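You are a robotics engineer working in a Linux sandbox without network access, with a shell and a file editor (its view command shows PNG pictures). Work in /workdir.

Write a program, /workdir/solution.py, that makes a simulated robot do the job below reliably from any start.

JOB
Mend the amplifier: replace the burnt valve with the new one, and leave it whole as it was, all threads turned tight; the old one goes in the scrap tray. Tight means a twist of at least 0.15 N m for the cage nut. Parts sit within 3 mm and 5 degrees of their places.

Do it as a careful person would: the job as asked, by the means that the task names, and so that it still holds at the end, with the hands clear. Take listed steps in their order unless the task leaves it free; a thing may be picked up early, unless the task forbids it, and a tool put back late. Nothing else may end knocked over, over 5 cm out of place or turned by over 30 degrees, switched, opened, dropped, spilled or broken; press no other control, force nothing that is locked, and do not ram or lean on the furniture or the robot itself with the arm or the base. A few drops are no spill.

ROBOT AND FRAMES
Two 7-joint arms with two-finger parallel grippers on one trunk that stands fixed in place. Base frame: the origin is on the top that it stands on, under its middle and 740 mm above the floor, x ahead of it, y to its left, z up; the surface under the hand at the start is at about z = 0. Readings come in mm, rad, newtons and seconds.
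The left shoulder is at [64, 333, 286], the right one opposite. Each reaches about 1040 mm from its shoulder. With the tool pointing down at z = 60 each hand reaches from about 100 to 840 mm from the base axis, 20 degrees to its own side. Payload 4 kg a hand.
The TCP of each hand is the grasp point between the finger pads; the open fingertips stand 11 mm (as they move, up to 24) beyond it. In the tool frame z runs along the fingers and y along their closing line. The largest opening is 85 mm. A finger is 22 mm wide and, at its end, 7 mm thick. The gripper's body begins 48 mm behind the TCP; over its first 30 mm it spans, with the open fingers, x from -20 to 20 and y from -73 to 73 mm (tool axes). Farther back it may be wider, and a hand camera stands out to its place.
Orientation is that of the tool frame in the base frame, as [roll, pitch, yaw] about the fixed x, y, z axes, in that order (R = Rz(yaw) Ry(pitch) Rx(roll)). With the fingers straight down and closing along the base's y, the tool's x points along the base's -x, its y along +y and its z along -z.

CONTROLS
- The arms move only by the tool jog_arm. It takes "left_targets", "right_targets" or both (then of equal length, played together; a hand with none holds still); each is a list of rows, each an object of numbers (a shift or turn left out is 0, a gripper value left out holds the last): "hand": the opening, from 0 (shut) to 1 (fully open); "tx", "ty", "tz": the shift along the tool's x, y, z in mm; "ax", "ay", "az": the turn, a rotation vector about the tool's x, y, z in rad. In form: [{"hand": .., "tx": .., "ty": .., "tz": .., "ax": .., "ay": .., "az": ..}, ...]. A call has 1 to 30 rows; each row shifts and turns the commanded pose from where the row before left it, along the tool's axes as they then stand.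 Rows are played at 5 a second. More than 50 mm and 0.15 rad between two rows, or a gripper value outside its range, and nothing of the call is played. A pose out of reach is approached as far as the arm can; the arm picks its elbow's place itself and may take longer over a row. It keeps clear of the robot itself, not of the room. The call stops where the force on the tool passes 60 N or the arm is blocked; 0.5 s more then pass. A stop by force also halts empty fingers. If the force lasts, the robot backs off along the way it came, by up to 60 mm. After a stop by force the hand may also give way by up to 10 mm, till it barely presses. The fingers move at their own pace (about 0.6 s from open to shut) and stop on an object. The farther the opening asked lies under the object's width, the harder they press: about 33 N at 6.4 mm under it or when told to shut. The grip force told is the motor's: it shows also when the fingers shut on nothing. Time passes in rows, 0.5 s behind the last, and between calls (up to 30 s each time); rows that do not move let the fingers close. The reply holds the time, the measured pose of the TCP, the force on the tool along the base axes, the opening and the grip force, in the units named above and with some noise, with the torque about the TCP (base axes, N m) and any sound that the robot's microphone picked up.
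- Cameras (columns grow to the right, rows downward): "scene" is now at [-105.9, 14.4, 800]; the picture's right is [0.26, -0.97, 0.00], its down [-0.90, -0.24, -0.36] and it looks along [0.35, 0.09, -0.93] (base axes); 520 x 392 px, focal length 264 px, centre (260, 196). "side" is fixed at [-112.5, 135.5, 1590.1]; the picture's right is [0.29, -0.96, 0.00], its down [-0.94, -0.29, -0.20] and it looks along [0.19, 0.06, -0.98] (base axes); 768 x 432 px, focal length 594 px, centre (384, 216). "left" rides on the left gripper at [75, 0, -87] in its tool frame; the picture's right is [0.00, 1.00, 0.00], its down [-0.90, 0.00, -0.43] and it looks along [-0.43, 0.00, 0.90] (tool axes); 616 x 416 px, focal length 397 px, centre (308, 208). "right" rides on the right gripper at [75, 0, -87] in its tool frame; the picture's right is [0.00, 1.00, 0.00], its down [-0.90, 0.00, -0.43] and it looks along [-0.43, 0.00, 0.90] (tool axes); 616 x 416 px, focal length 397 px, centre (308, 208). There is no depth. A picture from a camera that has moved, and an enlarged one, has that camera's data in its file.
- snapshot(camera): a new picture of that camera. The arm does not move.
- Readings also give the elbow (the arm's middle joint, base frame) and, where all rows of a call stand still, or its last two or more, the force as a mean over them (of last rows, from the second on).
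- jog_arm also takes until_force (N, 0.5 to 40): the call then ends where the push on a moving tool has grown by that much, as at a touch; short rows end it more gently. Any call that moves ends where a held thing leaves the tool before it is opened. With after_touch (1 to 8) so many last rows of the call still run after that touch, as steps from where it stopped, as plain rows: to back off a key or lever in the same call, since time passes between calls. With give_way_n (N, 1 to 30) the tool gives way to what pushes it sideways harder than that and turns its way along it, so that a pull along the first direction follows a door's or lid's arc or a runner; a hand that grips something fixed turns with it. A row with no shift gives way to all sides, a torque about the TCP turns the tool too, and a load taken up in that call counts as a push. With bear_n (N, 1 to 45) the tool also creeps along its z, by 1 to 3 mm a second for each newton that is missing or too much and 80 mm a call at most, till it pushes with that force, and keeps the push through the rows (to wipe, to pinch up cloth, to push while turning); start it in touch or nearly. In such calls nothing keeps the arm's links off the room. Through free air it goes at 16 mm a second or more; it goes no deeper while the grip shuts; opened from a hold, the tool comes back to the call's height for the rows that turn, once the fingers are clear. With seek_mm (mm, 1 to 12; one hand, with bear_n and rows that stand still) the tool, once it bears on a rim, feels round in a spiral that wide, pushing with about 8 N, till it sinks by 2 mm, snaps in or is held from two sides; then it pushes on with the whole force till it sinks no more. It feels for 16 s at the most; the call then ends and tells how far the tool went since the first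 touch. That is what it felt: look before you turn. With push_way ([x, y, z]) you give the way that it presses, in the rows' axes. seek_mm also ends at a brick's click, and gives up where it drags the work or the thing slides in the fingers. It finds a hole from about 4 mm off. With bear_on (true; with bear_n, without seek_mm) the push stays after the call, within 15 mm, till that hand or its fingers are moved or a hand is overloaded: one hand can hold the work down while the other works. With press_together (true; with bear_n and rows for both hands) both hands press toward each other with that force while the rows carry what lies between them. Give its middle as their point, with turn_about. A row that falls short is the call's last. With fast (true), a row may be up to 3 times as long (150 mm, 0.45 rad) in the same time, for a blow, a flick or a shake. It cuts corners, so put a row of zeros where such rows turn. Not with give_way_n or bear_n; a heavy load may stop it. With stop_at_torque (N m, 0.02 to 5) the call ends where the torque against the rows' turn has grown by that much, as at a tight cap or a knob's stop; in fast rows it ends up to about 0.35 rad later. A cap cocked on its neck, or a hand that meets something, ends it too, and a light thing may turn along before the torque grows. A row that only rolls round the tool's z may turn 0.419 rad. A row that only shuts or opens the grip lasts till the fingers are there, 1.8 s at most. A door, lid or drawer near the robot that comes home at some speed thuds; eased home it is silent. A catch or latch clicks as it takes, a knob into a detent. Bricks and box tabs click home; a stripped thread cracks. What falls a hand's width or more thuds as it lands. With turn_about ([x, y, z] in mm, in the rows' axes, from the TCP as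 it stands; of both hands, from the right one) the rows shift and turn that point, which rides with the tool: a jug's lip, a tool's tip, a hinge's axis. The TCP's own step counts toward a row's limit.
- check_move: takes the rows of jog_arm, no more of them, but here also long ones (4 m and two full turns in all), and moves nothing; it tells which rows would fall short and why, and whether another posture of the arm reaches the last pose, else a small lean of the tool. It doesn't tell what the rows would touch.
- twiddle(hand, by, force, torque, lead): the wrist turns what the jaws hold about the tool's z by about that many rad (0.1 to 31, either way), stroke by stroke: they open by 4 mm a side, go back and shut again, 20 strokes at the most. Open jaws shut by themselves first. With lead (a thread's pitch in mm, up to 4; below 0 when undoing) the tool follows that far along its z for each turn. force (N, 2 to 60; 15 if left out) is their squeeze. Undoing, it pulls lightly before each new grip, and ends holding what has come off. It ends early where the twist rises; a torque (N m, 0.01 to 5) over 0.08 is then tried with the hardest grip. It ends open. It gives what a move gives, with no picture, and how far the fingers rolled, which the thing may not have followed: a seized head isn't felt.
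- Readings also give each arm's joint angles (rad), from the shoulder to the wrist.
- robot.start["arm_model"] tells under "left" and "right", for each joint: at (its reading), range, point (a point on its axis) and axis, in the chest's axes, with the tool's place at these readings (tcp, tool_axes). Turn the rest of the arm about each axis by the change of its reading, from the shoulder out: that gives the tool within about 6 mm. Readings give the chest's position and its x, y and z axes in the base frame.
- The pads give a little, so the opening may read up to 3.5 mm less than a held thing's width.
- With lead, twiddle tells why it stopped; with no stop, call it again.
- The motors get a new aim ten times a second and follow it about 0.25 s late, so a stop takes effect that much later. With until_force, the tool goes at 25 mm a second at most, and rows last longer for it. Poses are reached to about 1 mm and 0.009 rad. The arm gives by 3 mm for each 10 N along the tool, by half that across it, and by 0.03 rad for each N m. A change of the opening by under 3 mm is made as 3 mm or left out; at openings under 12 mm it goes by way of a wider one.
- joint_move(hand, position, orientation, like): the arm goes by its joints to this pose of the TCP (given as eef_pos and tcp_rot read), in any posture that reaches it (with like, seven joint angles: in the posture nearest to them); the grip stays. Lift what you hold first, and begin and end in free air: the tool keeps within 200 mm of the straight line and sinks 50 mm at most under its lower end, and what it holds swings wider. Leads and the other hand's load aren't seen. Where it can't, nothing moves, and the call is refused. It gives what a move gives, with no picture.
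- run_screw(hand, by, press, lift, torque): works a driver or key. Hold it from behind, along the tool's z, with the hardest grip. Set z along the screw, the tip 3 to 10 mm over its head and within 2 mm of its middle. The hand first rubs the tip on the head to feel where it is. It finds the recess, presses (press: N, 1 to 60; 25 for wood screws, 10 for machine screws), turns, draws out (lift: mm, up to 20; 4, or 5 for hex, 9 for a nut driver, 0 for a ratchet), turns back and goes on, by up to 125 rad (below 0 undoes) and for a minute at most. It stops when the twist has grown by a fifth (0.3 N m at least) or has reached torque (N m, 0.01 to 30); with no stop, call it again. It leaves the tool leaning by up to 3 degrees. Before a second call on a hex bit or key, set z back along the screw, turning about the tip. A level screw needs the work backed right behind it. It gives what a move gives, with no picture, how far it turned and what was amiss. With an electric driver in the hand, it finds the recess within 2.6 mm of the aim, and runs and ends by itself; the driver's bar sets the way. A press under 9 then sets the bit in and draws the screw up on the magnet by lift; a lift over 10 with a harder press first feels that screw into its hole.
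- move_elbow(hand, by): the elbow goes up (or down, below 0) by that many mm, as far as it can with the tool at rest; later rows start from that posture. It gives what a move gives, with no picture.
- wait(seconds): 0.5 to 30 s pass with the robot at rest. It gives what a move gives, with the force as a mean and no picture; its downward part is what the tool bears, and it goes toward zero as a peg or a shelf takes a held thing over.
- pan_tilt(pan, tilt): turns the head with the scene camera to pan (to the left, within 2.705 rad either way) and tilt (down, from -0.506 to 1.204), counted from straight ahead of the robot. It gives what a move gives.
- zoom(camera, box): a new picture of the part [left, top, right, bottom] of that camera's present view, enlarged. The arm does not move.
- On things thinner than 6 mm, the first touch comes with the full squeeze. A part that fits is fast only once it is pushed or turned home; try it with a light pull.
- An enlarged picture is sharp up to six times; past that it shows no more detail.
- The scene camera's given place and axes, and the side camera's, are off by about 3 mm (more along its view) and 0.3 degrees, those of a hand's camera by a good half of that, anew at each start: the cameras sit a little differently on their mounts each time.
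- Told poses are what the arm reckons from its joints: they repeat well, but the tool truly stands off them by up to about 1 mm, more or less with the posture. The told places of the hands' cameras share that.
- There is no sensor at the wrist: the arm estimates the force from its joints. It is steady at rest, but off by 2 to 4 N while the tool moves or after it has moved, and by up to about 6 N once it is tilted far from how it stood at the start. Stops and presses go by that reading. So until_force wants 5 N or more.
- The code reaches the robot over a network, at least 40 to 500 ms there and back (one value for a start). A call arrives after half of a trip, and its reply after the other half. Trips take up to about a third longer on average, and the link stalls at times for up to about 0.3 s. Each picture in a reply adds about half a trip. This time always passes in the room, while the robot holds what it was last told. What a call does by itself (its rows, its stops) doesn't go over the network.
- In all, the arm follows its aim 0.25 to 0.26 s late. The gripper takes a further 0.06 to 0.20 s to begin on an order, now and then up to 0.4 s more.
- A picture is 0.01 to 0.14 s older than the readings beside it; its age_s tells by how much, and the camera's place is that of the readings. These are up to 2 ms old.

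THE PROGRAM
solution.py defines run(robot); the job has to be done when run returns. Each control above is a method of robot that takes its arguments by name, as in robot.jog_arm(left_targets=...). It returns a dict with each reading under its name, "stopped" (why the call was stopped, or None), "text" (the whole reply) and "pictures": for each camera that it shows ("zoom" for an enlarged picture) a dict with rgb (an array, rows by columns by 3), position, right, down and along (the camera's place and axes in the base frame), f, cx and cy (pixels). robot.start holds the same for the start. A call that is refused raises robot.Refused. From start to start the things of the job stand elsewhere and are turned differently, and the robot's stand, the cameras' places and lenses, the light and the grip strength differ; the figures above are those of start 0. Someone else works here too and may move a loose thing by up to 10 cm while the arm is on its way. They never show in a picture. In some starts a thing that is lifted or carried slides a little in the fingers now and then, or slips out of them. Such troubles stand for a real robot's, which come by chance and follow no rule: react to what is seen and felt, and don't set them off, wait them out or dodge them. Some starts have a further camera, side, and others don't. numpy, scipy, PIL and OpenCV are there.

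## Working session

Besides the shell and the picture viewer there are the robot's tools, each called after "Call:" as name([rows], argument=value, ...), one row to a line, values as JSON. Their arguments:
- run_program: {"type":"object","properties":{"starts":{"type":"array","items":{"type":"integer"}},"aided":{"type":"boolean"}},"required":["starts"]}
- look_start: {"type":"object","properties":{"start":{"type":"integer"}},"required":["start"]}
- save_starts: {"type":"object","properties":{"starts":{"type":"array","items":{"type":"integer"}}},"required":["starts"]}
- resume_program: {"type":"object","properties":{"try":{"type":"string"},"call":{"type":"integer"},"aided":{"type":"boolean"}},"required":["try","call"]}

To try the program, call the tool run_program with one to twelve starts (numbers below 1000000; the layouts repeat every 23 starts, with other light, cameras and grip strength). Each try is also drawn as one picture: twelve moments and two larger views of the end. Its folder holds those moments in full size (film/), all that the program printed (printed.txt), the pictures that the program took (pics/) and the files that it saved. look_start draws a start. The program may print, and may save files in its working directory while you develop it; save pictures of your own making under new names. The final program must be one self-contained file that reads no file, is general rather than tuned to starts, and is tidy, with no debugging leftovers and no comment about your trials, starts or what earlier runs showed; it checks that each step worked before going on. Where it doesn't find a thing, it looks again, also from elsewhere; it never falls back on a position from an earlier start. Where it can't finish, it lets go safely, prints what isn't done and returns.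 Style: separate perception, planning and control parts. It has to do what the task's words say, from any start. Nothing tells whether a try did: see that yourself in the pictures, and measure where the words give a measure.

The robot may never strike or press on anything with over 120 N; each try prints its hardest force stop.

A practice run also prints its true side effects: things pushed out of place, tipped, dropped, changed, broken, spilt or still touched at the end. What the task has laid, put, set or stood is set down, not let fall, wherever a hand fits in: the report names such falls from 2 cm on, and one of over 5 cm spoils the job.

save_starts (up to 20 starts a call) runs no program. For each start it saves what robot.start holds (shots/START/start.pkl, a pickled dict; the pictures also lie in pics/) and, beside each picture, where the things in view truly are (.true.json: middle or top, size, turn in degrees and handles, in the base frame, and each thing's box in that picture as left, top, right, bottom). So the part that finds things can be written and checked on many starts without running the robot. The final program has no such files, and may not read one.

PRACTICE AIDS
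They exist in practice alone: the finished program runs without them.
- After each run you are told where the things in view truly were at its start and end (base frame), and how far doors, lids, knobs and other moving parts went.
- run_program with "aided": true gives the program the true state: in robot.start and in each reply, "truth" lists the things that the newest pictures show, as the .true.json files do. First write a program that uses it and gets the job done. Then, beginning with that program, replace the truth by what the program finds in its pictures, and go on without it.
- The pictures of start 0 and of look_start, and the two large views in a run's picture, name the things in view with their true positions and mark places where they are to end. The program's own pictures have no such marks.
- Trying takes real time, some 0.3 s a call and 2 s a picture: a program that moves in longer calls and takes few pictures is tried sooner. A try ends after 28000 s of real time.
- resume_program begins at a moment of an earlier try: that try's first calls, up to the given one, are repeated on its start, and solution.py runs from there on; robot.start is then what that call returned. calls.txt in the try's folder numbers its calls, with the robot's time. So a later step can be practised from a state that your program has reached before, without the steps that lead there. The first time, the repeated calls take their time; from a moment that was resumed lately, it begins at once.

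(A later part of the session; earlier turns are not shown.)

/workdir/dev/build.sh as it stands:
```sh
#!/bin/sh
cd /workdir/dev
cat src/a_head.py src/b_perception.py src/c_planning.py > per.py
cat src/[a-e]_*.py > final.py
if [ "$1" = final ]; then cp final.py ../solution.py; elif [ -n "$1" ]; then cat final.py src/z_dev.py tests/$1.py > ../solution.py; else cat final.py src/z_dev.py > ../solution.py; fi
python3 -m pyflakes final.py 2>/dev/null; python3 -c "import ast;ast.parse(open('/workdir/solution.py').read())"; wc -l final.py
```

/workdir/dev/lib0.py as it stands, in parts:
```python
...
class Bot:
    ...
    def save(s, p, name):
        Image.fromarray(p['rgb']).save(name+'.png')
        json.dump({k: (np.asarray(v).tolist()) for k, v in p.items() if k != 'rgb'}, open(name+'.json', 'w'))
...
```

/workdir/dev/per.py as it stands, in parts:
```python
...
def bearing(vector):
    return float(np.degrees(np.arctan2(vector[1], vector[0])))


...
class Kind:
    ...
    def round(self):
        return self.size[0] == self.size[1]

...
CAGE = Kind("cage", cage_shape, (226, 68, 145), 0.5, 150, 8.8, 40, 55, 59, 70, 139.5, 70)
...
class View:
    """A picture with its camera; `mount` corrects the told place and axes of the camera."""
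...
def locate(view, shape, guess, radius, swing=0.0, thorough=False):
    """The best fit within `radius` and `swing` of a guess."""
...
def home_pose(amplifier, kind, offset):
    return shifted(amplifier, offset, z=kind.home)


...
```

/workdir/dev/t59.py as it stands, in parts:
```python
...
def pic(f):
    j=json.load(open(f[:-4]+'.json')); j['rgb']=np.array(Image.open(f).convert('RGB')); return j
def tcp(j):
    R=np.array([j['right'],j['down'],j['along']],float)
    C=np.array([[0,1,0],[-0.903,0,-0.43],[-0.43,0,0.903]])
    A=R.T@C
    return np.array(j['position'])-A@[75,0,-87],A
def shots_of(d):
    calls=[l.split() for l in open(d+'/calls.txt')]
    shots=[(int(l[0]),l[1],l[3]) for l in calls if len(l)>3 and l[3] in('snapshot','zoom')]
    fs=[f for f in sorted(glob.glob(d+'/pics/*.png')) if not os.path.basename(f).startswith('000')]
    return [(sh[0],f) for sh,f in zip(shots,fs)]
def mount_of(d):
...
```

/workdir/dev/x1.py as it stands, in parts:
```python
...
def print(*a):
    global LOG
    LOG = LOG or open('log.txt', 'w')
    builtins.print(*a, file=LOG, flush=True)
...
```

```bash
cd /workdir/dev; cat src/c_planning.py; cat tests/cagedrop.py; diff old/src_056/e_job.py src/e_job.py; diff old/src_056/d_arm.py src/d_arm.py
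```

```text
# ======================================================================================================
# Planning
# ======================================================================================================

RIGHT_SHOULDER = np.array([64.0, -333.0, 286.0])
LEFT_SHOULDER = np.array([64.0, 333.0, 286.0])
WRIST = 310.0               # from the TCP back to the wrist joint
CAMERA = np.array([75.0, 0.0, -87.0])   # in the tool's frame
FULL_OPENING = 85.0
FINGERTIP = 24.0            # how far the nearly shut fingers reach beyond the TCP
CRUISE = 250.0              # at this height the fingertips pass over everything
SHELF_X, SHELF_Z = 340.0, 315.0     # farther out than this, the TCP stays that low: a shelf hangs there
FARTHEST = 525.0            # farther out than this, the open hand nears the wall
STROKE = 3.2                # rad that the hand turns a nut with one grip
LEAST_TILT, GREATEST_TILT = -45, 65     # beyond these, the hand would touch the table
ROOMY = 12.0                # with less clearance than this, the hand feels its way
SHALLOW = 8.0               # how much less deeply the toppled cage may be gripped, if its handle lies on something
ASKEW_WIDTH = 21.0          # about how wide a nut or cap is that is held at any odd angle

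Box = namedtuple("Box", "pose size")

# A way to pick a thing up. Set down with the hand at `tilt_after`, the thing has the lean `lean_after`.
Grasp = namedtuple("Grasp", "yaw tilt width opening gap tilt_after lean_after merit")


def attitude(yaw, tilt=0.0, roll=0.0):
    """Tool axes: fingers down, the camera toward `yaw`, the fingers then tipped that way by `tilt`."""
    cos, sin = heading(tilt)
    return about_z(yaw) @ [[cos, 0, sin], [0, -1, 0], [sin, 0, -cos]] @ about_z(roll)


def within_reach(tcp, angles):
    wrist = tcp - WRIST * attitude(*angles)[:, 2]
    return 249 < np.linalg.norm(wrist - RIGHT_SHOULDER) < 700


def greatest_yaw(place):
    """How far the camera may swing round a place before it nears the left shoulder."""
    return bearing(LEFT_SHOULDER[:2] - place[:2]) - 42 if apart(LEFT_SHOULDER, place) < 210 else 175.0


def stroke_range(place):
    return greatest_yaw(place) - np.degrees(STROKE), greatest_yaw(place)


def home_pose(amplifier, kind, offset):
    return shifted(amplifier, offset, z=kind.home)


def working_yaw(kind, home, tilt=0.0):
    """The hand's yaw at a part's place in the amplifier. A tilted hand turns its camera off the studs."""
    if tilt:
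        return home[3] - 35
    return min(home[3], greatest_yaw(home)) if kind in (NUT, CAP) else home[3]


def surroundings(free):
    """The trunk, the right arm's foot, and the wall behind the far edge of the table."""
    wall = MAP_POINTS[free.sum(1) > 30, 0, 0].max() + 5
    return [Box(np.zeros(4), (110, 110, 800)), Box(np.array([*RIGHT_SHOULDER[:2], 0, 0]), (85, 85, 340)),
            Box(np.array([wall + 100, 0, 0, 0]), (200, 2000, 800))]


def amplifier_boxes(amplifier, closed):
    """The deck, the capacitors, the transformers, the studs, and the cage or what stands under it."""
    inside = [(226, 68, 176), (69, 9, 200)] if closed else [(152, 34, 165)]
    return ([Box(shifted(amplifier, y=-43), (260, 184, 55)), Box(shifted(amplifier, y=-101), (55, 19, 105))]
            + [Box(shifted(amplifier, offset, -97), (68, 66, 122)) for offset in (-80, 80)]
            + [Box(shifted(amplifier, offset), (6, 6, 191)) for offset in (-STUD, STUD)]
            + [Box(amplifier, size) for size in inside])


def boxes_of(thing):
    length, width, height = thing.kind.size
    if thing.kind is TRAY:
        return ([Box(shifted(thing.pose, x=side * (length / 2 - 2)), (4, width, height)) for side in (-1, 1)]
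                + [Box(shifted(thing.pose, y=side * (width / 2 - 2)), (length, 4, height)) for side in (-1, 1)])
    return [Box(thing.pose, thing.kind.size)]


def top_of(box):
    return box.pose[2] + box.size[2]


def distance_to(box, points):
    """From points to a box that stands on the table."""
    local = (points - [*box.pose[:2], 0]) @ about_z(box.pose[3])
    limits = [box.size[0] / 2, box.size[1] / 2, top_of(box)]
    return np.linalg.norm(np.maximum(np.abs(local) - limits, 0), axis=-1)


def level_gap(box, places, kind):
    """The level gap between a box and a part at these places, its length lying along y."""
    length, width, _ = kind.size
    spine = [np.insert(places + [0, y], 2, 0, axis=-1) for y in np.linspace(-0.5, 0.5, 7) * (length - width)]
    return distance_to(box, np.array(spine)).min(0) - width / 2


def broad(boxes):
    return [box for box in boxes if min(box.size[:2]) > 40]


def level_under(place, boxes):
    """The height of the table or of the highest box at a place."""
    return max([0] + [top_of(box) for box in boxes if distance_to(box, place[:3] * [1, 1, 0]) == 0])


def clear_sight(point, eye, boxes):
    return all(distance_to(box, np.linspace(point, eye, 16)).min() > 0 for box in boxes)


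def resting_places(view, pixel, boxes):
    """Where a small thing seen at a pixel may lie: on the table, or on top of a broad box."""
    places = []
    for z in {0} | {top_of(box) for box in broad(boxes) if top_of(box) < view.eye[2] - 80}:
        place = view.meets(pixel, z + 10)
        if level_under(place, boxes) == z and clear_sight(place + [0, 0, 10], view.eye, broad(boxes)):
            places.append(np.array([*place[:2], z, 0]))
    return places


def clearance(tcp, angles, opening, boxes):
    """The least gap between the hand, taken as a set of balls, and the boxes."""
    half = opening / 2
    finger = [(x, half + y, z, radius) for x in (-6, 6) for y, z, radius in ((3, 19, 5), (6, 7, 7), (6, -10, 8))]
    linkage = [(0, half + 12, -30, 14), (0, half / 2 + 36, -50, 14), (0, 59, -72, 14), (0, 20, -60, 20),
               (0, 22, -88, 21), (18, 18, -116, 14), (-18, 18, -116, 14), (62, 34, -156, 19)]
    body = [(-42, 0, -97, 17), (-42, 0, -112, 17), (81, 0, -100, 21), (58, 0, -115, 12), (62, 0, -156, 19)]
    wrist = [(0, 0, -z, 38 if z < 250 else 50) for z in np.arange(135, WRIST + 1, 25)]
    balls = np.vstack([np.multiply(finger + linkage, [1, side, 1, 1]) for side in (-1, 1)] + [body, wrist])
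    centres = tcp + balls[:, :3] @ attitude(*angles).T
    return min((distance_to(box, centres) - balls[:, 3]).min() for box in boxes)


def by_ends(thing, yaw):
    """Whether the hand at this yaw would pinch a long part's handle by its ends."""
    return not thing.kind.round and abs(heading(yaw - thing.pose[3])[0]) < 0.5


def grasp_point(thing, yaw, tilt):
    """The TCP's place. On a low thing, the fingertips' lower corner stays just off the ground."""
    kind, along = thing.kind, attitude(yaw, tilt)[:, 2]
    if not kind.round:
        deeper = 6 if kind is CAGE and by_ends(thing, yaw) else 0
        return thing.pose[:3] + thing.middle - (kind.grip - kind.middle - deeper) * along
    if not thing.lean and (not tilt or kind is VALVE):
        return thing.pose[:3] + [0, 0, kind.grip]
    sine = heading(tilt)[1]
    return thing.pose[:3] + [*6 * sine * heading(yaw), 1.5 + 11 * abs(sine)] - FINGERTIP * along


def grasp_opening(thing, tcp, angles, width, boxes):
    """The usual opening if there is room for it, else a narrow one; and the hand's clearance with it."""
    narrow = width + 10 + width // 35 * 2.5
    for opening in (narrow if thing.lean and thing.kind.round else max(thing.kind.opening, narrow), narrow):
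        gap = clearance(tcp, angles, opening, boxes)
        if gap > ROOMY:
            break
    return opening, gap


def in_sight(thing, tcp, angles, boxes):
    target = thing.pose[:3] + (thing.middle if thing.tumbled else [0, 0, 20])
    return clear_sight(target, tcp + attitude(*angles) @ CAMERA, boxes)


def grasp_choices(thing):
    """Yaws and tilts of the hand, each with the thing's lean away from that yaw (None if held askew)."""
    kind, yaw = thing.kind, thing.pose[3]
    tilts = (0, 12, 30, 45, 60, -12, -30, LEAST_TILT)
    if thing.toppled:       # pinched lightly by the handle's ends, it swings upright as it is lifted
        return [(yaw + turn, tilt, tilt) for turn in (-90, 90) for tilt in (0, -12, 12)]
    if not kind.round:
        pitch, roll = thing.lean or (0, 0)
        across = [(yaw, -pitch, -pitch), (yaw + 180, pitch, pitch)]
        ends = [(yaw + 90, roll, roll), (yaw - 90, -roll, -roll)]
        return across * (abs(roll) <= max(abs(pitch), 10)) + ends * (abs(pitch) <= max(abs(roll), 10))
    if kind is VALVE and thing.lean:
        return [(yaw, 0, -90), (yaw + 180, 0, 90), (yaw + 180, GREATEST_TILT, 90)]
    if kind is VALVE:
        return [(yaw, tilt, 0) for yaw in range(0, 166, 15) for tilt in (0, -6, -12, -18, -24)]
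    if thing.lean == 90:
        return [(yaw + turn, tilt, {0: -90, 180: 90}.get(turn)) for turn in range(0, 360, 30) for tilt in tilts]
    return [(yaw, tilt, thing.lean * (1 if tilt > 0 else -1)) for yaw in range(0, 360, 15) for tilt in tilts]


def turning(kind, tilt, lean):
    """The hand's tilt at which a thing gripped in this way is most nearly upright, and its lean then."""
    greatest = 0 if kind is VALVE else GREATEST_TILT
    options = [(0, 90)] if lean is None else [(tilt - lean + after, abs(after)) for after in (0, 90, -90, 180, -180)]
    return next(option for option in options if LEAST_TILT <= option[0] <= greatest)


def grasps(thing, boxes, failed=()):
    """The ways to pick a loose thing up, the best first: clear of its neighbours, and setting it upright."""
    kind, found = thing.kind, []
    middle_yaw = bearing(thing.pose[:2] - RIGHT_SHOULDER[:2]) + 90
    for yaw, tilt, lean in grasp_choices(thing):
        yaw = nearest_angle(yaw, middle_yaw, 360)
        width = ASKEW_WIDTH if lean is None else kind.handle if by_ends(thing, yaw) else kind.width
        tcp = grasp_point(thing, yaw, tilt)
        opening, gap = grasp_opening(thing, tcp, (yaw, tilt), width, boxes)
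        if gap < -3 - SHALLOW * thing.toppled or abs(yaw - middle_yaw) > 165 or not within_reach(tcp, (yaw, tilt)):
            continue
        tilt_after, lean_after = turning(kind, tilt, lean)
        merit = (min(gap, ROOMY) + 5 * min(gap - 4, 0) - 0.03 * abs(yaw - 90) - 0.1 * abs(tilt_after)
                 - 5 * (abs(tilt) > 5) - 6 * by_ends(thing, yaw) - lean_after / 5
                 - 3 * (lean is None) * abs(heading(2 * (yaw - thing.pose[3]))[1])
                 - 15 * sum(abs(yaw - other.yaw) < 25 and abs(tilt - other.tilt) < 15 for other in failed))
        found.append(Grasp(yaw, tilt, width, opening, gap, tilt_after, lean_after, merit))
    return sorted(found, key=lambda grasp: -grasp.merit)


def placings(thing, grasp, boxes):
    """Yaws at which the hand can set a thing down at its spot for a better grasp, each with the thing then."""
    turn = nearest_angle(thing.pose[3] - grasp.yaw, 0, 360)
    if thing.lean != 90 and thing.kind.round:
        turn = 180 * (grasp.tilt_after < grasp.tilt)
    rated = []
    for yaw in range(0, 181, 15) if thing.kind.round else (0, 180) if by_ends(thing, grasp.yaw) else (90,):
        after = replace(thing, pose=np.array([*thing.spot[:3], yaw + turn]), lean=grasp.lean_after)
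        tcp, angles = grasp_point(after, yaw, grasp.tilt_after), (yaw, grasp.tilt_after)
        gap, sequels = clearance(tcp, angles, grasp.width + 12, boxes), grasps(after, boxes)
        if gap > 0 and sequels and sequels[0].lean_after < max(after.lean, 90) and within_reach(tcp, angles):
            merit = min(gap, 20) + sequels[0].merit - 0.03 * abs(yaw - 90) - 0.01 * abs(yaw - grasp.yaw)
            rated.append((merit, yaw, after))
    return [entry[1:] for entry in sorted(rated, key=lambda entry: -entry[0])]


def parking_poses(kind, free, boxes):
    """Places on the bare table, handy for the right arm, with room for the part and the hand, the best first."""
    wish = {CAGE: (485, -30), CLAMP: (400, -330)}.get(kind, (430, -220))
    length, width, height = kind.size
    room = MAP_PITCH * ndimage.distance_transform_edt(np.pad(free, 1))[1:-1, 1:-1]
    room = ndimage.minimum_filter1d(room, 1 + int((length - width) / MAP_PITCH), axis=1) - width / 2
    lack = np.maximum(55 - room, 0)
    for box in boxes:
        gap = level_gap(box, MAP_POINTS, kind)
        lack += np.maximum((90 if max(height, box.size[2]) > 60 else 42) - gap, 0)
        room = np.minimum(room, gap)
    reach = np.linalg.norm(MAP_POINTS - RIGHT_SHOULDER[:2], axis=-1)
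    usable = (room > 18) & (reach > 270) & (reach < 600) & (MAP_POINTS[..., 0] <= FARTHEST)
    cost = np.where(usable, np.linalg.norm(MAP_POINTS - wish, axis=-1) + 8 * lack, np.inf)
    poses = []
    while len(poses) < 10 and cost.min() < np.inf:
        poses.append(np.array([*MAP_POINTS[np.unravel_index(cost.argmin(), cost.shape)], 0, 90]))
        cost[np.linalg.norm(MAP_POINTS - poses[-1][:2], axis=-1) < 70] = np.inf
    return poses


def route(start, goal, height):
    """Positions from start to goal by way of a height, which is given up under the shelf."""
    def raised(point):
        return [*point[:2], height if point[0] <= SHELF_X else min(height, SHELF_Z)]

    points = [raised(start), raised(goal), list(goal)]
    outer = max(start, goal, key=lambda point: point[0])
    if height > SHELF_Z and outer[0] > SHELF_X:
        points.insert(1, [SHELF_X, outer[1], height])
    return points


def low_route(start, goal, kind, hang, boxes):
    """Positions from start to goal on which a part, its foot `hang` under the TCP, just clears the boxes."""
    places = np.linspace(start[:2], goal[:2], 2 + int(apart(start, goal) / 30))
    foot = np.full(len(places), 40.0)
    for box in (box for box in boxes if top_of(box) < CRUISE):
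        under_part = level_gap(box, places, kind) < (30 if kind.round else 45)
        under_hand = distance_to(box, np.insert(places, 2, 0, axis=1)) < 130
        foot = np.max([foot, under_part * (top_of(box) + 14), under_hand * (top_of(box) - hang - 25)], axis=0)
    spacings = np.linalg.norm(places[:, None] - places, axis=-1)
    heights = hang + (foot - 1.5 * np.maximum(spacings - 31, 0)).max(1)
    return np.column_stack([places, np.where(places[:, 0] > SHELF_X, np.minimum(heights, SHELF_Z), heights)])


def viewpoints(thing, boxes):
    """Poses close over a thing in which the open hand is clear and its camera sees the thing, the best first.

    A lying part is looked at along its axis, which shows its ends, and the toppled cage from over its body.
    """
    place, lowest = thing.pose[:3], 170 if thing.tumbled else 90
    if thing.toppled:
        place, lowest = place - orientation([*thing.pose, *thing.lean])[:, 2] * [80, 80, 0], 220
    along = nearest_angle(thing.pose[3], 90)
    yaws = [along, along + 180] * (thing.lean == 90) + [90, 20, 160, 250] if thing.kind.round else [along]
    rated = []
    for rank, yaw in enumerate(yaws + [along - 90, along + 90] * (not thing.kind.round)):
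        highest = SHELF_Z - thing.pose[2] - thing.kind.grip
        for rise in np.arange(min(lowest, highest - 1) if thing.tumbled else lowest, highest, 40):
            tcp = np.minimum(place + [0, 0, thing.kind.grip + rise], [FARTHEST, np.inf, np.inf])
            if (within_reach(tcp, [yaw]) and clearance(tcp, [yaw], FULL_OPENING, boxes) > ROOMY
                    and in_sight(thing, tcp, [yaw], boxes)):
                rated.append((rise + 25 * rank, np.append(tcp, yaw)))
                break
    return [pose for _, pose in sorted(rated, key=lambda entry: entry[0])]


def search_stations(place):
    """Poses of the hand from which to look for a thing, the nearest to its last known place first."""
    x, y = np.clip(place[:2], [150, -400], [500, 230])
    x = max(x, 280) if y < -200 else x
    stations = [(280, -380), (470, -330), (190, -150), (470, -110), (190, 50), (450, 110), (200, 250)]
    return ([[x, y + 25, 290, 90], [min(x + 25, 480), y, 290, 20]]
            + [[*station, 300, 90] for station in sorted(stations, key=lambda station: apart(station, place))]
            + [[x, y, 290, min(170, greatest_yaw(np.array([x, y])))]])


def tray_path(spot, yaw):
    """Waypoints that bring a held valve over a spot in the tray, and nearly lay it down there."""
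    stages = ((70, 240, 25, 0), (45, 200, 55, 15), (18, 95, 55, 15), (18, 42, 55, 15))
    return np.array([[*(spot - back * heading(yaw)), z, yaw, tilt, roll] for back, z, tilt, roll in stages])


def tray_paths(tray, boxes):
    """The ways in which the hand can lay the valve in the tray, the best first."""
    rated = []
    for yaw in range(100, 226, 5):
        for along in (0, -12, 12, -24, 24):
            path = tray_path(shifted(tray, along)[:2], yaw)
            tcp, angles = path[-1, :3] + [0, 0, 8], path[-1, 3:]
            gap = clearance(tcp, angles, VALVE.opening, boxes)
            if within_reach(tcp, angles) and gap > -5 and abs(along) + 45 * abs(heading(yaw - tray[3])[0]) < 56:
                rated.append((min(gap, 25) - 0.1 * abs(yaw - 160) - 0.15 * abs(along), path))
    return [path for _, path in sorted(rated, key=lambda entry: -entry[0])]


def probing_offsets(pitch):
    """Where to try for a hole: twice at its reckoned place, then on two rings round that."""
    rings = [pitch * heading(np.arange(0, 360, 60)), 2 * pitch * heading(np.arange(0, 360, 30))]
    return np.vstack([np.zeros((2, 2))] + rings)



# test: the cage is let go somewhere on its way between the amplifier and its parking place
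def _let_fall(job, rng, outward):
    arm, cage = job.arm, job.cage
    home = job.home(cage)
    ends = [np.array([*home[:2], 200.]), cage.spot[:3] + [0, 0, 30]]
    first, last = ends if outward else ends[::-1]
    job.carry(first, 90)
    way = np.array([w[:3] for w in job.way_to_carry(last, 90)][:-1])
    share = rng.uniform(0.2, 0.75)
    k = int(round((share if outward else 1 - share) * (len(way) - 2)))
    arm.move(*way[:k + 1], step=40)
    log('TEST drop at', job.held_pose(), 'outward', outward)
    arm.held_width = None
    arm.jog([{'hand': 0.35}] + arm.rows(list(way[k + 1:k + 3]), 40)[0]); arm.reset_aim()
    arm.call('wait', seconds=1.5)
    t = [(t['centre'], t['tilt']) for t in job.robot.pan_tilt(pan=0, tilt=1.2).get('truth', []) if t['name'] == 'valve cage' and 'centre' in t]
    print('drop', np.round(job.held_pose()[:3]), t, end=' ')
    job.note_drop(cage)
def _test(robot):
    job = Job(robot); rng = np.random.default_rng(int(abs(robot.start['right_eef_pos'][1]) * 10 + robot.start['pictures']['scene']['f'] * 100))
    job.prepare()
    try:
        for part in job.parts[:3]: job.take_off(part)
    except Unfinished as e:
        print('FAILED before the test', e); return
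    for k in range(1, 5):
        try:
            try: job.pick_up(job.cage); _let_fall(job, rng, k % 2)
            except Dropped: job.note_drop(job.cage); print('own slip', end=' ')
            job.deliver(job.cage, job.set_down)
        except Unfinished as e:
            print('FAILED', k, e, [(t['centre'], t['tilt']) for t in _state['truth'] if t['name'] == 'valve cage' and 'centre' in t]); log('TEST failed'); break
        print('ok', k); log('TEST ok')
    job.withdraw()
_run = _test
282c282
<         """Lower the open hand round a thing. Returns whether it got there freely."""
---
>         """Lower the open hand round a thing. Returns whether it got deep enough."""
286c286,288
<             return False
---
>             if not thing.toppled or self.arm.position[2] > goal[2] + SHALLOW:
>                 return False
>             goal[2] = self.arm.position[2] + 4
369,371c371,373
<             touched = self.arm.feel(self.tcp_height(-8))
<             if touched and self.held_pose()[2] > 4:
<                 touched = self.arm.feel(self.tcp_height(-8))
---
>             lowest = min(self.tcp_height(-8), 40)       # a part that hangs askew touches late
>             if self.arm.feel(lowest) and self.held_pose()[2] > 4:
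>                 self.arm.feel(lowest)
373c375
<             if touched and self.held_pose()[2] < 8:
---
>             if self.held_pose()[2] < 8:
71c71
<         if self.held_width and self.width < self.held_width / 2:
---
>         if self.held_width and (self.width < self.held_width / 2 or "left the tool" in (stopped or "")):
```

```bash
cd /workdir/dev; ./build.sh final; awk 'length>120' final.py; cmp final.py ../solution.py && echo same; rm -rf old/src_061; cp -r src old/src_061; cp final.py old/solution_061.py; grep -n -E "truth|open\(|pickle|import os|log\(" ../solution.py
```

```text
1857 final.py
same
520:    shade, (red, yellow) = np.log(barrel + 10).mean(-1), np.median(hues(barrel), axis=(1, 2))
581:    logs = np.log(colours + 10)
643:        brightness = np.log(view.sample(spots).mean(-1) + 10)
```

Call:
run_program(starts=[248,249,250,251,252,253,254,255,256,257,258,259])

```text
start 248: the program ran to its end; ended at 1141 s after 603 calls; force stops 0; side effects: none; picture: runs/061_start248/film.png
truly, at the start (base frame, mm): amplifier chassis middle [195.0, 115.0, 94.0], turned -92.0 degrees; valve cage middle [152.0, 117.0, 128.0], turned -92.0 degrees; new valve middle [260.0, -88.0, 55.0], turned -164.0 degrees; cage nut middle [155.0, 213.0, 184.0], turned -92.0 degrees; cage nut middle [148.0, 21.0, 184.0], turned -92.0 degrees; scrap tray top [75.0, -159.0, 2.0], turned -78.0 degrees; valve stand middle [269.0, -117.0, 11.0], turned -74.0 degrees
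truly, at the end (base frame, mm): amplifier chassis middle [195.0, 115.0, 94.0], turned -92.0 degrees; valve cage middle [151.0, 117.0, 128.0], turned -92.0 degrees; new valve middle [151.0, 89.0, 102.0], turned -166.0 degrees; cage nut middle [155.0, 213.0, 183.0], turned 72.0 degrees; cage nut middle [148.0, 21.0, 183.0], turned -58.0 degrees; burnt valve middle [86.0, -160.0, 19.0], turned -113.0 degrees; scrap tray top [75.0, -159.0, 2.0], turned -78.0 degrees; valve stand middle [269.0, -117.0, 11.0], turned -74.0 degrees; scrap tray middle [75.0, -159.0, 18.0], turned -78.0 degrees; amplifier leaflet middle [451.0, 576.0, 133.0], turned -91.0 degrees
The amplifier is mended.

start 249: the program ran to its end; ended at 1134 s after 461 calls; force stops 0; side effects: none; picture: runs/061_start249/film.png
truly, at the start (base frame, mm): amplifier chassis middle [202.0, 85.0, 94.0], turned -114.0 degrees; valve cage middle [162.0, 102.0, 128.0], turned -114.0 degrees; good valve middle [173.0, 128.0, 102.0], turned -114.0 degrees; new valve middle [246.0, -141.0, 55.0], turned 164.0 degrees; cage nut middle [201.0, 190.0, 184.0], turned -114.0 degrees; cage nut middle [124.0, 14.0, 184.0], turned -114.0 degrees; burnt valve middle [151.0, 76.0, 102.0], turned -114.0 degrees; scrap tray top [31.0, -180.0, 2.0], turned -84.0 degrees; valve stand middle [238.0, -170.0, 11.0], turned -106.0 degrees
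truly, at the end (base frame, mm): amplifier chassis middle [202.0, 85.0, 94.0], turned -114.0 degrees; valve cage middle [162.0, 103.0, 127.0], turned -113.0 degrees; good valve middle [174.0, 128.0, 102.0], turned -114.0 degrees; new valve middle [151.0, 76.0, 102.0], turned 140.0 degrees; cage nut middle [201.0, 190.0, 183.0], turned 15.0 degrees; cage nut middle [124.0, 14.0, 183.0], turned -62.0 degrees; burnt valve middle [31.0, -177.0, 19.0], turned -106.0 degrees; scrap tray top [31.0, -180.0, 2.0], turned -84.0 degrees; valve stand middle [238.0, -170.0, 11.0], turned -106.0 degrees; scrap tray middle [31.0, -180.0, 18.0], turned -84.0 degrees; amplifier leaflet middle [458.0, 509.0, 133.0], turned -99.0 degrees
The amplifier is mended.

start 250: the program ran to its end; ended at 1247 s after 591 calls; force stops 0; side effects: none; picture: runs/061_start250/film.png
truly, at the start (base frame, mm): amplifier chassis middle [177.0, 113.0, 94.0], turned -90.0 degrees; valve cage middle [134.0, 114.0, 128.0], turned -90.0 degrees; new valve middle [377.0, -50.0, 55.0], turned 149.0 degrees; cage nut middle [134.0, 210.0, 184.0], turned -90.0 degrees; cage nut middle [133.0, 18.0, 184.0], turned -90.0 degrees; scrap tray top [74.0, -174.0, 2.0], turned -94.0 degrees; valve stand middle [361.0, -76.0, 11.0], turned -121.0 degrees; scrap tray middle [74.0, -174.0, 18.0], turned -94.0 degrees
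truly, at the end (base frame, mm): amplifier chassis middle [177.0, 114.0, 94.0], turned -90.0 degrees; valve cage middle [132.0, 115.0, 128.0], turned -90.0 degrees; new valve middle [134.0, 86.0, 102.0], turned 150.0 degrees; cage nut middle [134.0, 210.0, 184.0], turned 102.0 degrees; cage nut middle [133.0, 18.0, 184.0], turned 6.0 degrees; burnt valve middle [71.0, -169.0, 19.0], turned -115.0 degrees; scrap tray top [74.0, -174.0, 2.0], turned -94.0 degrees; valve stand middle [361.0, -76.0, 11.0], turned -121.0 degrees; scrap tray middle [74.0, -174.0, 18.0], turned -94.0 degrees; amplifier leaflet middle [453.0, 528.0, 133.0], turned -90.0 degrees
The amplifier is mended.

start 251: the program ran to its end; ended at 979 s after 471 calls; force stops 0; side effects: none; picture: runs/061_start251/film.png
truly, at the start (base frame, mm): amplifier chassis middle [192.0, 120.0, 94.0], turned -73.0 degrees; valve cage middle [151.0, 107.0, 128.0], turned -73.0 degrees; new valve middle [179.0, -135.0, 55.0], turned -170.0 degrees; cage nut middle [123.0, 198.0, 184.0], turned -73.0 degrees; cage nut middle [180.0, 15.0, 184.0], turned -73.0 degrees; scrap tray top [61.0, -152.0, 2.0], turned -91.0 degrees; valve stand middle [184.0, -165.0, 11.0], turned -80.0 degrees
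truly, at the end (base frame, mm): amplifier chassis middle [192.0, 120.0, 94.0], turned -73.0 degrees; valve cage middle [151.0, 107.0, 127.0], turned -72.0 degrees; new valve middle [160.0, 80.0, 102.0], turned -151.0 degrees; cage nut middle [123.0, 198.0, 183.0], turned 95.0 degrees; cage nut middle [180.0, 15.0, 183.0], turned 15.0 degrees; burnt valve middle [62.0, -149.0, 19.0], turned -55.0 degrees; scrap tray top [61.0, -152.0, 2.0], turned -91.0 degrees; valve stand middle [184.0, -165.0, 11.0], turned -80.0 degrees; scrap tray middle [61.0, -152.0, 18.0], turned -91.0 degrees; amplifier leaflet middle [452.0, 480.0, 133.0], turned -94.0 degrees
The amplifier is mended.

start 252: the program ran to its end; ended at 1132 s after 550 calls; force stops 0; side effects: none; picture: runs/061_start252/film.png
truly, at the start (base frame, mm): amplifier chassis middle [214.0, 108.0, 94.0], turned -107.0 degrees; valve cage middle [173.0, 120.0, 128.0], turned -107.0 degrees; new valve middle [285.0, -131.0, 55.0], turned -176.0 degrees; cage nut middle [201.0, 212.0, 184.0], turned -107.0 degrees; cage nut middle [145.0, 28.0, 184.0], turned -107.0 degrees; scrap tray top [90.0, -175.0, 2.0], turned -87.0 degrees; valve stand middle [287.0, -161.0, 11.0], turned -86.0 degrees
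truly, at the end (base frame, mm): amplifier chassis middle [214.0, 108.0, 94.0], turned -107.0 degrees; valve cage middle [173.0, 121.0, 127.0], turned -107.0 degrees; new valve middle [165.0, 93.0, 102.0], turned 168.0 degrees; cage nut middle [201.0, 212.0, 183.0], turned 56.0 degrees; cage nut middle [146.0, 28.0, 183.0], turned -147.0 degrees; burnt valve middle [90.0, -171.0, 19.0], turned -117.0 degrees; scrap tray top [90.0, -175.0, 2.0], turned -87.0 degrees; valve stand middle [287.0, -161.0, 11.0], turned -86.0 degrees; scrap tray middle [90.0, -175.0, 18.0], turned -87.0 degrees; amplifier leaflet middle [465.0, 467.0, 133.0], turned -89.0 degrees
The amplifier is mended.

start 253: the program ran to its end; ended at 1067 s after 494 calls; force stops 0; side effects: none; picture: runs/061_start253/film.png
truly, at the start (base frame, mm): amplifier chassis middle [186.0, 109.0, 94.0], turned -88.0 degrees; valve cage middle [143.0, 107.0, 128.0], turned -88.0 degrees; new valve middle [175.0, -76.0, 55.0], turned -180.0 degrees; cage nut middle [139.0, 203.0, 184.0], turned -88.0 degrees; cage nut middle [146.0, 11.0, 184.0], turned -88.0 degrees; scrap tray top [30.0, -151.0, 2.0], turned -95.0 degrees
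truly, at the end (base frame, mm): amplifier chassis middle [186.0, 109.0, 94.0], turned -88.0 degrees; valve cage middle [141.0, 109.0, 128.0], turned -88.0 degrees; new valve middle [144.0, 79.0, 102.0], turned -163.0 degrees; cage nut middle [139.0, 203.0, 183.0], turned 101.0 degrees; cage nut middle [146.0, 11.0, 183.0], turned 7.0 degrees; burnt valve middle [31.0, -145.0, 19.0], turned -108.0 degrees; scrap tray top [30.0, -151.0, 2.0], turned -95.0 degrees; valve stand middle [175.0, -106.0, 11.0], turned -90.0 degrees; amplifier leaflet middle [426.0, 497.0, 133.0], turned -105.0 degrees; scrap tray middle [30.0, -151.0, 18.0], turned -95.0 degrees
The amplifier is mended.

start 254: the program ran to its end; ended at 981 s after 486 calls; force stops 0; side effects: none; picture: runs/061_start254/film.png
truly, at the start (base frame, mm): amplifier chassis middle [240.0, 167.0, 94.0], turned -93.0 degrees; valve cage middle [197.0, 170.0, 128.0], turned -93.0 degrees; new valve middle [244.0, -89.0, 55.0], turned -171.0 degrees; cage nut middle [203.0, 266.0, 184.0], turned -93.0 degrees; cage nut middle [192.0, 74.0, 184.0], turned -93.0 degrees; scrap tray top [56.0, -156.0, 2.0], turned -108.0 degrees
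truly, at the end (base frame, mm): amplifier chassis middle [240.0, 167.0, 94.0], turned -93.0 degrees; valve cage middle [198.0, 170.0, 128.0], turned -93.0 degrees; new valve middle [196.0, 142.0, 102.0], turned -173.0 degrees; cage nut middle [203.0, 266.0, 183.0], turned 72.0 degrees; cage nut middle [192.0, 74.0, 183.0], turned -1.0 degrees; burnt valve middle [57.0, -155.0, 19.0], turned -115.0 degrees; scrap tray top [56.0, -156.0, 2.0], turned -108.0 degrees; valve stand middle [249.0, -118.0, 11.0], turned -81.0 degrees; scrap tray middle [56.0, -156.0, 18.0], turned -108.0 degrees
The amplifier is mended.

start 255: the program ran to its end; ended at 980 s after 475 calls; force stops 0; side effects: none; picture: runs/061_start255/film.png
truly, at the start (base frame, mm): amplifier chassis middle [229.0, 157.0, 94.0], turned -97.0 degrees; valve cage middle [186.0, 162.0, 128.0], turned -97.0 degrees; new valve middle [313.0, -66.0, 55.0], turned 156.0 degrees; cage nut middle [197.0, 257.0, 184.0], turned -97.0 degrees; cage nut middle [175.0, 67.0, 184.0], turned -97.0 degrees; burnt valve middle [183.0, 134.0, 102.0], turned -97.0 degrees; scrap tray top [137.0, -133.0, 2.0], turned -67.0 degrees; amplifier leaflet middle [490.0, 528.0, 133.0], turned -91.0 degrees; valve stand middle [301.0, -93.0, 11.0], turned -114.0 degrees
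truly, at the end (base frame, mm): amplifier chassis middle [229.0, 157.0, 94.0], turned -97.0 degrees; valve cage middle [186.0, 162.0, 127.0], turned -97.0 degrees; new valve middle [183.0, 134.0, 102.0], turned 149.0 degrees; cage nut middle [198.0, 258.0, 183.0], turned 69.0 degrees; cage nut middle [175.0, 67.0, 183.0], turned -11.0 degrees; burnt valve middle [138.0, -131.0, 19.0], turned -113.0 degrees; scrap tray top [137.0, -133.0, 2.0], turned -67.0 degrees; valve stand middle [301.0, -93.0, 11.0], turned -114.0 degrees; scrap tray middle [137.0, -133.0, 18.0], turned -67.0 degrees; amplifier leaflet middle [490.0, 528.0, 133.0], turned -91.0 degrees
The amplifier is mended.

start 256: the program ran to its end; ended at 1073 s after 505 calls; force stops 0; side effects: none; picture: runs/061_start256/film.png
truly, at the start (base frame, mm): amplifier chassis middle [219.0, 158.0, 94.0], turned -91.0 degrees; valve cage middle [176.0, 158.0, 128.0], turned -91.0 degrees; good valve middle [176.0, 186.0, 102.0], turned -91.0 degrees; new valve middle [317.0, -95.0, 55.0], turned -150.0 degrees; cage nut middle [177.0, 254.0, 184.0], turned -91.0 degrees; cage nut middle [174.0, 62.0, 184.0], turned -91.0 degrees; burnt valve middle [175.0, 130.0, 102.0], turned -91.0 degrees; scrap tray top [154.0, -98.0, 2.0], turned -108.0 degrees; amplifier leaflet middle [481.0, 378.0, 133.0], turned -100.0 degrees
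truly, at the end (base frame, mm): amplifier chassis middle [219.0, 158.0, 94.0], turned -91.0 degrees; valve cage middle [176.0, 159.0, 127.0], turned -91.0 degrees; good valve middle [176.0, 186.0, 102.0], turned -91.0 degrees; new valve middle [175.0, 130.0, 103.0], turned -152.0 degrees; cage nut middle [177.0, 254.0, 183.0], turned 68.0 degrees; cage nut middle [174.0, 62.0, 183.0], turned 3.0 degrees; burnt valve middle [153.0, -94.0, 19.0], turned -125.0 degrees; scrap tray top [154.0, -98.0, 2.0], turned -108.0 degrees; valve stand middle [332.0, -121.0, 11.0], turned -60.0 degrees; scrap tray middle [154.0, -98.0, 18.0], turned -108.0 degrees
The amplifier is mended.

start 257: the program ran to its end; ended at 1025 s after 503 calls; force stops 0; side effects: none; picture: runs/061_start257/film.png
truly, at the start (base frame, mm): amplifier chassis middle [236.0, 142.0, 94.0], turned -86.0 degrees; valve cage middle [193.0, 139.0, 128.0], turned -86.0 degrees; new valve middle [208.0, -51.0, 55.0], turned -142.0 degrees; cage nut middle [186.0, 235.0, 184.0], turned -86.0 degrees; cage nut middle [200.0, 43.0, 184.0], turned -86.0 degrees; scrap tray top [40.0, -165.0, 2.0], turned -66.0 degrees; amplifier leaflet middle [479.0, 481.0, 133.0], turned -89.0 degrees; valve stand middle [226.0, -74.0, 11.0], turned -52.0 degrees
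truly, at the end (base frame, mm): amplifier chassis middle [236.0, 142.0, 94.0], turned -86.0 degrees; valve cage middle [193.0, 139.0, 127.0], turned -86.0 degrees; new valve middle [195.0, 111.0, 102.0], turned -108.0 degrees; cage nut middle [186.0, 235.0, 183.0], turned 78.0 degrees; cage nut middle [200.0, 43.0, 183.0], turned 5.0 degrees; burnt valve middle [43.0, -162.0, 19.0], turned -114.0 degrees; scrap tray top [40.0, -165.0, 2.0], turned -66.0 degrees; valve stand middle [226.0, -74.0, 11.0], turned -52.0 degrees; scrap tray middle [40.0, -165.0, 18.0], turned -66.0 degrees; amplifier leaflet middle [479.0, 481.0, 133.0], turned -89.0 degrees
The amplifier is mended.

start 258: the program ran to its end; ended at 957 s after 471 calls; force stops 0; side effects: none; picture: runs/061_start258/film.png
truly, at the start (base frame, mm): amplifier chassis middle [249.0, 149.0, 94.0], turned -102.0 degrees; valve cage middle [207.0, 158.0, 128.0], turned -102.0 degrees; new valve middle [260.0, -56.0, 55.0], turned -159.0 degrees; cage nut middle [227.0, 252.0, 184.0], turned -102.0 degrees; cage nut middle [187.0, 64.0, 184.0], turned -102.0 degrees; scrap tray top [72.0, -178.0, 2.0], turned -101.0 degrees; valve stand middle [270.0, -84.0, 11.0], turned -69.0 degrees
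truly, at the end (base frame, mm): amplifier chassis middle [249.0, 149.0, 94.0], turned -102.0 degrees; valve cage middle [207.0, 159.0, 128.0], turned -102.0 degrees; new valve middle [201.0, 131.0, 102.0], turned -170.0 degrees; cage nut middle [227.0, 252.0, 183.0], turned 27.0 degrees; cage nut middle [187.0, 64.0, 183.0], turned -8.0 degrees; burnt valve middle [72.0, -176.0, 19.0], turned -111.0 degrees; scrap tray top [72.0, -178.0, 2.0], turned -101.0 degrees; valve stand middle [270.0, -84.0, 11.0], turned -69.0 degrees; scrap tray middle [72.0, -178.0, 18.0], turned -101.0 degrees
The amplifier is mended.

start 259: the program ran to its end; ended at 1034 s after 482 calls; force stops 0; side effects: none; picture: runs/061_start259/film.png
truly, at the start (base frame, mm): amplifier chassis middle [236.0, 134.0, 94.0], turned -68.0 degrees; valve cage middle [196.0, 118.0, 128.0], turned -68.0 degrees; new valve middle [271.0, -79.0, 55.0], turned 152.0 degrees; cage nut middle [160.0, 207.0, 184.0], turned -68.0 degrees; cage nut middle [232.0, 29.0, 184.0], turned -68.0 degrees; scrap tray top [64.0, -166.0, 2.0], turned -59.0 degrees
truly, at the end (base frame, mm): amplifier chassis middle [236.0, 134.0, 94.0], turned -68.0 degrees; valve cage middle [196.0, 118.0, 127.0], turned -68.0 degrees; new valve middle [206.0, 92.0, 102.0], turned 173.0 degrees; cage nut middle [160.0, 207.0, 183.0], turned 104.0 degrees; cage nut middle [231.0, 29.0, 183.0], turned 24.0 degrees; burnt valve middle [72.0, -167.0, 19.0], turned -110.0 degrees; scrap tray top [64.0, -166.0, 2.0], turned -59.0 degrees; valve stand middle [257.0, -105.0, 11.0], turned -118.0 degrees; scrap tray middle [64.0, -166.0, 18.0], turned -59.0 degrees; amplifier leaflet middle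 [465.0, 556.0, 133.0], turned -77.0 degrees
The amplifier is mended.
```

```bash
cd /workdir/runs; ls 061_start253 061_start253/film; for d in 061_start*; do echo $d waits=$(grep -c ' wait' $d/calls.txt) twiddles=$(grep -c twiddle $d/calls.txt); done; head -c 600 061_start253/calls.txt; grep -n twiddle 061_start253/calls.txt
```

```text
061_start253:
calls.txt
film
film.png
pics
printed.txt
solution.py

061_start253/film:
00_0s.png
01_42s.png
02_83s.png
03_129s.png
04_180s.png
05_256s.png
06_362s.png
07_507s.png
08_692s.png
09_813s.png
10_956s.png
11_1067s.png
061_start248 waits=3 twiddles=2
061_start249 waits=0 twiddles=2
061_start250 waits=0 twiddles=2
061_start251 waits=0 twiddles=2
061_start252 waits=1 twiddles=2
061_start253 waits=0 twiddles=2
061_start254 waits=0 twiddles=2
061_start255 waits=0 twiddles=2
061_start256 waits=0 twiddles=2
061_start257 waits=0 twiddles=2
061_start258 waits=0 twiddles=2
061_start259 waits=0 twiddles=2
1 1.2 s jog_arm
2 2.9 s jog_arm
3 5.2 s joint_move
4 8.3 s jog_arm
5 9.5 s pan_tilt
6 9.8 s snapshot
7 14.1 s jog_arm
8 14.4 s snapshot
9 16.5 s jog_arm
10 16.7 s snapshot
11 18.5 s jog_arm
12 18.7 s snapshot
13 25.0 s jog_arm
14 25.2 s snapshot
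15 32.0 s jog_arm
16 32.2 s snapshot
17 36.0 s jog_arm
18 36.3 s snapshot
19 42.5 s jog_arm
20 42.7 s snapshot
21 43.0 s check_move
22 47.3 s jog_arm
23 47.5 s snapshot
24 51.9 s jog_arm
25 52.1 s snapshot
26 55.9 s jog_arm
27 57.2 s jog_arm
28 59.1 s jog_arm
29 60.5 s jog_arm
30 61.8 s jog_arm
31 63.1 s jog_arm
32 64.3 s jog_arm
33 67.8 s jog_arm
34 7435:435 905.9 s twiddle
489:489 1058.8 s twiddle
```

View /workdir/runs/061_start253/film.png

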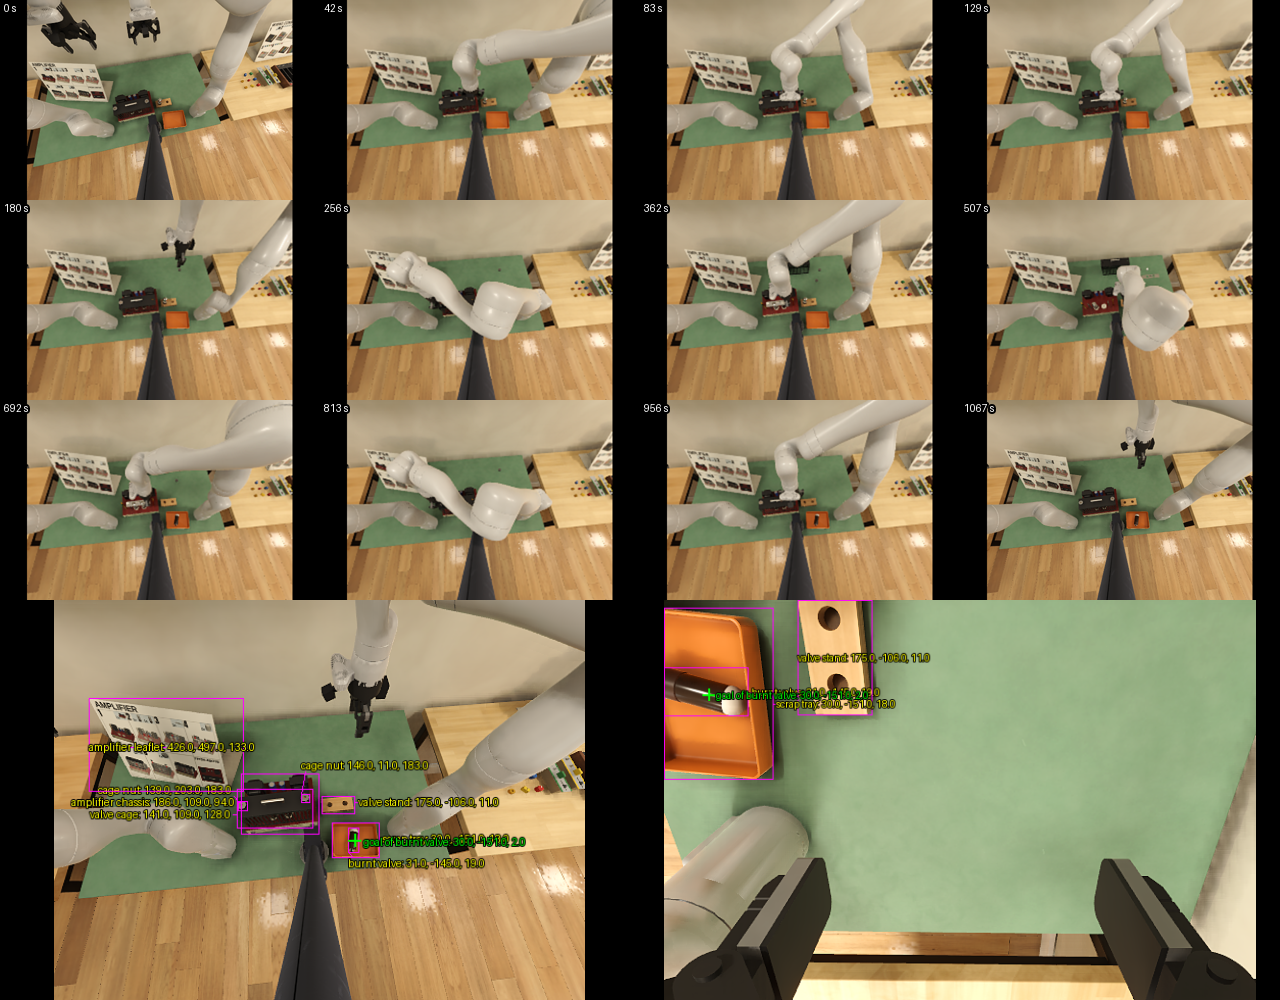

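```bash
cd /workdir/dev; cat t59.py | head -50; ls ../runs/061_start253/pics | wc -l; ls ../runs/061_start253/pics | tail -60 | grep png | tr '\n' ' '; sed -n 355,420p ../runs/061_start253/calls.txt | awk '{print $1,$2,$4}' | tr '\n' ';'
```

```text
import json, glob, os, sys, numpy as np
from PIL import Image
from per import *
np.set_printoptions(precision=1,suppress=True,linewidth=160)
def pic(f):
    j=json.load(open(f[:-4]+'.json')); j['rgb']=np.array(Image.open(f).convert('RGB')); return j
def tcp(j):
    R=np.array([j['right'],j['down'],j['along']],float)
    C=np.array([[0,1,0],[-0.903,0,-0.43],[-0.43,0,0.903]])
    A=R.T@C
    return np.array(j['position'])-A@[75,0,-87],A
def shots_of(d):
    calls=[l.split() for l in open(d+'/calls.txt')]
    shots=[(int(l[0]),l[1],l[3]) for l in calls if len(l)>3 and l[3] in('snapshot','zoom')]
    fs=[f for f in sorted(glob.glob(d+'/pics/*.png')) if not os.path.basename(f).startswith('000')]
    return [(sh[0],f) for sh,f in zip(shots,fs)]
def mount_of(d):
    S=shots_of(d)
    sc=View(pic(S[0][1]))
    amp=find_by_colour(sc,AMPLIFIER,is_dark,130,180)
    fit=locate(View(pic(S[1][1])),closed_cage_shape,amp,25,5)
    places=[home_pose(fit.pose,NUT,o) for o in (STUD,-STUD)]
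    sightings=[]
    for k in range(6):
        v=View(pic(S[2+k][1])); nut=locate(v,nut_shape,places[k//3],8)
        bore=refine(v,bore_shape,nut.pose,[3,3,0,0]).pose
        sightings.append((v.picture,k//3,v.project(bore[:3]+[0,0,15])))
    mount,(a,b)=calibrate(sightings,[p[:2] for p in places])
    return mount,np.array([*(a+b)/2,0,bearing(a-b)])
if __name__=='__main__':
    d='/workdir/runs/052_start233'
    mount,amp=mount_of(d); print(mount,amp,home_pose(amp,NUT,-STUD))
    S=dict(shots_of(d))
    j=pic(S[453]); p,A=tcp(j); v=View(j,mount)
    f=locate(v,nut_shape,np.array([*p[:2],0,90]),6); print('table',p,f)
    nut=Thing(NUT)
    lever=A.T@(f.pose[:3]+nut.middle-p)
    for c in (456,463):
        j=pic(S[c]); p,A=tcp(j); v=View(j,mount); yaw=bearing(A[:,0])
        g=np.append(p+A@lever-nut.middle,90)
        sunk=locate_height(v,nut_shape,g,12,4)
        f=locate_held(v,nut,g,yaw)
        print(c,'tcp',p,'guess',g,'\n   sunk',sunk,'\n   held',f,'\n   refine only',refine(v,nut_shape,g,[1,0.1,3,0.2]))
        if f.support>=0.8*NUT.support: lever=A.T@(f.pose[:3]+nut.middle-p)
174
338_right.png 367_right.png 370_right.png 377_right.png 379_right.png 382_right.png 390_right.png 405_right.png 408_right.png 416_right.png 418_right.png 422_right.png 430_right.png 433_right.png 436_right.png 439_right.png 443_right.png 445_right.png 449_right.png 456_right.png 460_right.png 491_right.png 494_right.png 497_right.png 502_right.png 504_right.png 507_right.png 513_right.png 517_right.png 548_right.png 355 705.9 jog_arm;356 706.1 check_move;357 709.2 jog_arm;358 709.4 snapshot;359 709.8 check_move;360 712.1 jog_arm;361 712.3 snapshot;362 713.8 jog_arm;363 715.1 jog_arm;364 716.4 jog_arm;365 718.5 jog_arm;366 719.8 jog_arm;367 721.1 jog_arm;368 722.4 jog_arm;369 722.6 snapshot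;370 724.2 jog_arm;371 724.4 snapshot;372 726.3 jog_arm;373 731.2 jog_arm;374 731.4 snapshot;375 732.8 jog_arm;376 734.1 jog_arm;377 739.8 jog_arm;378 741.1 jog_arm;379 742.4 jog_arm;380 743.7 jog_arm;381 747.9 jog_arm;382 748.1 snapshot;383 749.5 jog_arm;384 751.2 jog_arm;385 751.4 snapshot;386 751.8 check_move;387 755.5 jog_arm;388 755.7 snapshot;389 756.1 check_move;390 758.4 jog_arm;391 758.6 snapshot;392 760.1 jog_arm;393 762.0 jog_arm;394 763.3 jog_arm;395 763.5 snapshot;396 765.0 jog_arm;397 765.2 snapshot;398 767.0 jog_arm;399 772.3 jog_arm;400 772.5 snapshot;401 774.0 jog_arm;402 775.3 jog_arm;403 776.6 jog_arm;404 778.2 jog_arm;405 779.5 jog_arm;406 782.7 jog_arm;407 782.9 snapshot;408 784.3 jog_arm;409 786.0 jog_arm;410 787.9 jog_arm;411 788.1 snapshot;412 789.6 jog_arm;413 791.6 jog_arm;414 792.9 jog_arm;415 797.4 jog_arm;416 800.9 jog_arm;417 804.7 jog_arm;418 808.0 jog_arm;419 813.2 jog_arm;420 816.7 jog_arm;
```

```bash
cd /workdir/dev; cat > t70.py <<'E'
from t59 import *
d='/workdir/runs/061_start253'
mount,amp=mount_of(d); print(mount,amp)
S=dict(shots_of(d))
ims=[]
for c in (374,382,385,400,407,411):
    j=pic(S[c]); p,A=tcp(j); v=View(j,mount)
    home=home_pose(amp,CAGE,0)
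    z=p[2]-150 if c<385 else 55
    f=locate(v,cage_shape,np.array([*home[:2],z,home[3]]),5,2)
    print(c,'tcp',p,bearing(A[:,0]).__round__(1),'cage',f.pose,round(f.support,2),'off',(f.pose-home))
    ims.append(j['rgb'])
Image.fromarray(np.vstack([np.hstack(ims[:3]),np.hstack(ims[3:])])).save('/workdir/dev/v70.png')
E
python3 t70.py
```

```text
[-0.9 -0.8  0.3 -0.   0.   0. ] [143.2 107.4   0.   92. ]
374 tcp [143.5 106.7 352.8] 92.1 cage [143.3 108.9 202.8  92.1] 0.76 off [  0.1   1.5 147.8   0.1]
382 tcp [142.3 107.2 206. ] 92.0 cage [142.2 109.4  56.   92. ] 0.76 off [-1.  2.  1.  0.]
385 tcp [143.  107.4 240.5] 91.6 cage [142.  108.3  55.   92. ] 0.85 off [-1.2  0.9  0.   0.1]
400 tcp [139.5 203.3 242.2] 78.4 cage [141.4 108.5  55.   92. ] 0.65 off [-1.8  1.1  0.  -0. ]
407 tcp [140.2 203.5 210.5] 78.4 cage [141.5 108.8  55.   91.8] 0.26 off [-1.7  1.4  0.  -0.1]
411 tcp [140.5 203.8 239.5] 78.4 cage [141.7 108.9  55.   92. ] 0.68 off [-1.6  1.5 -0.   0. ]
```

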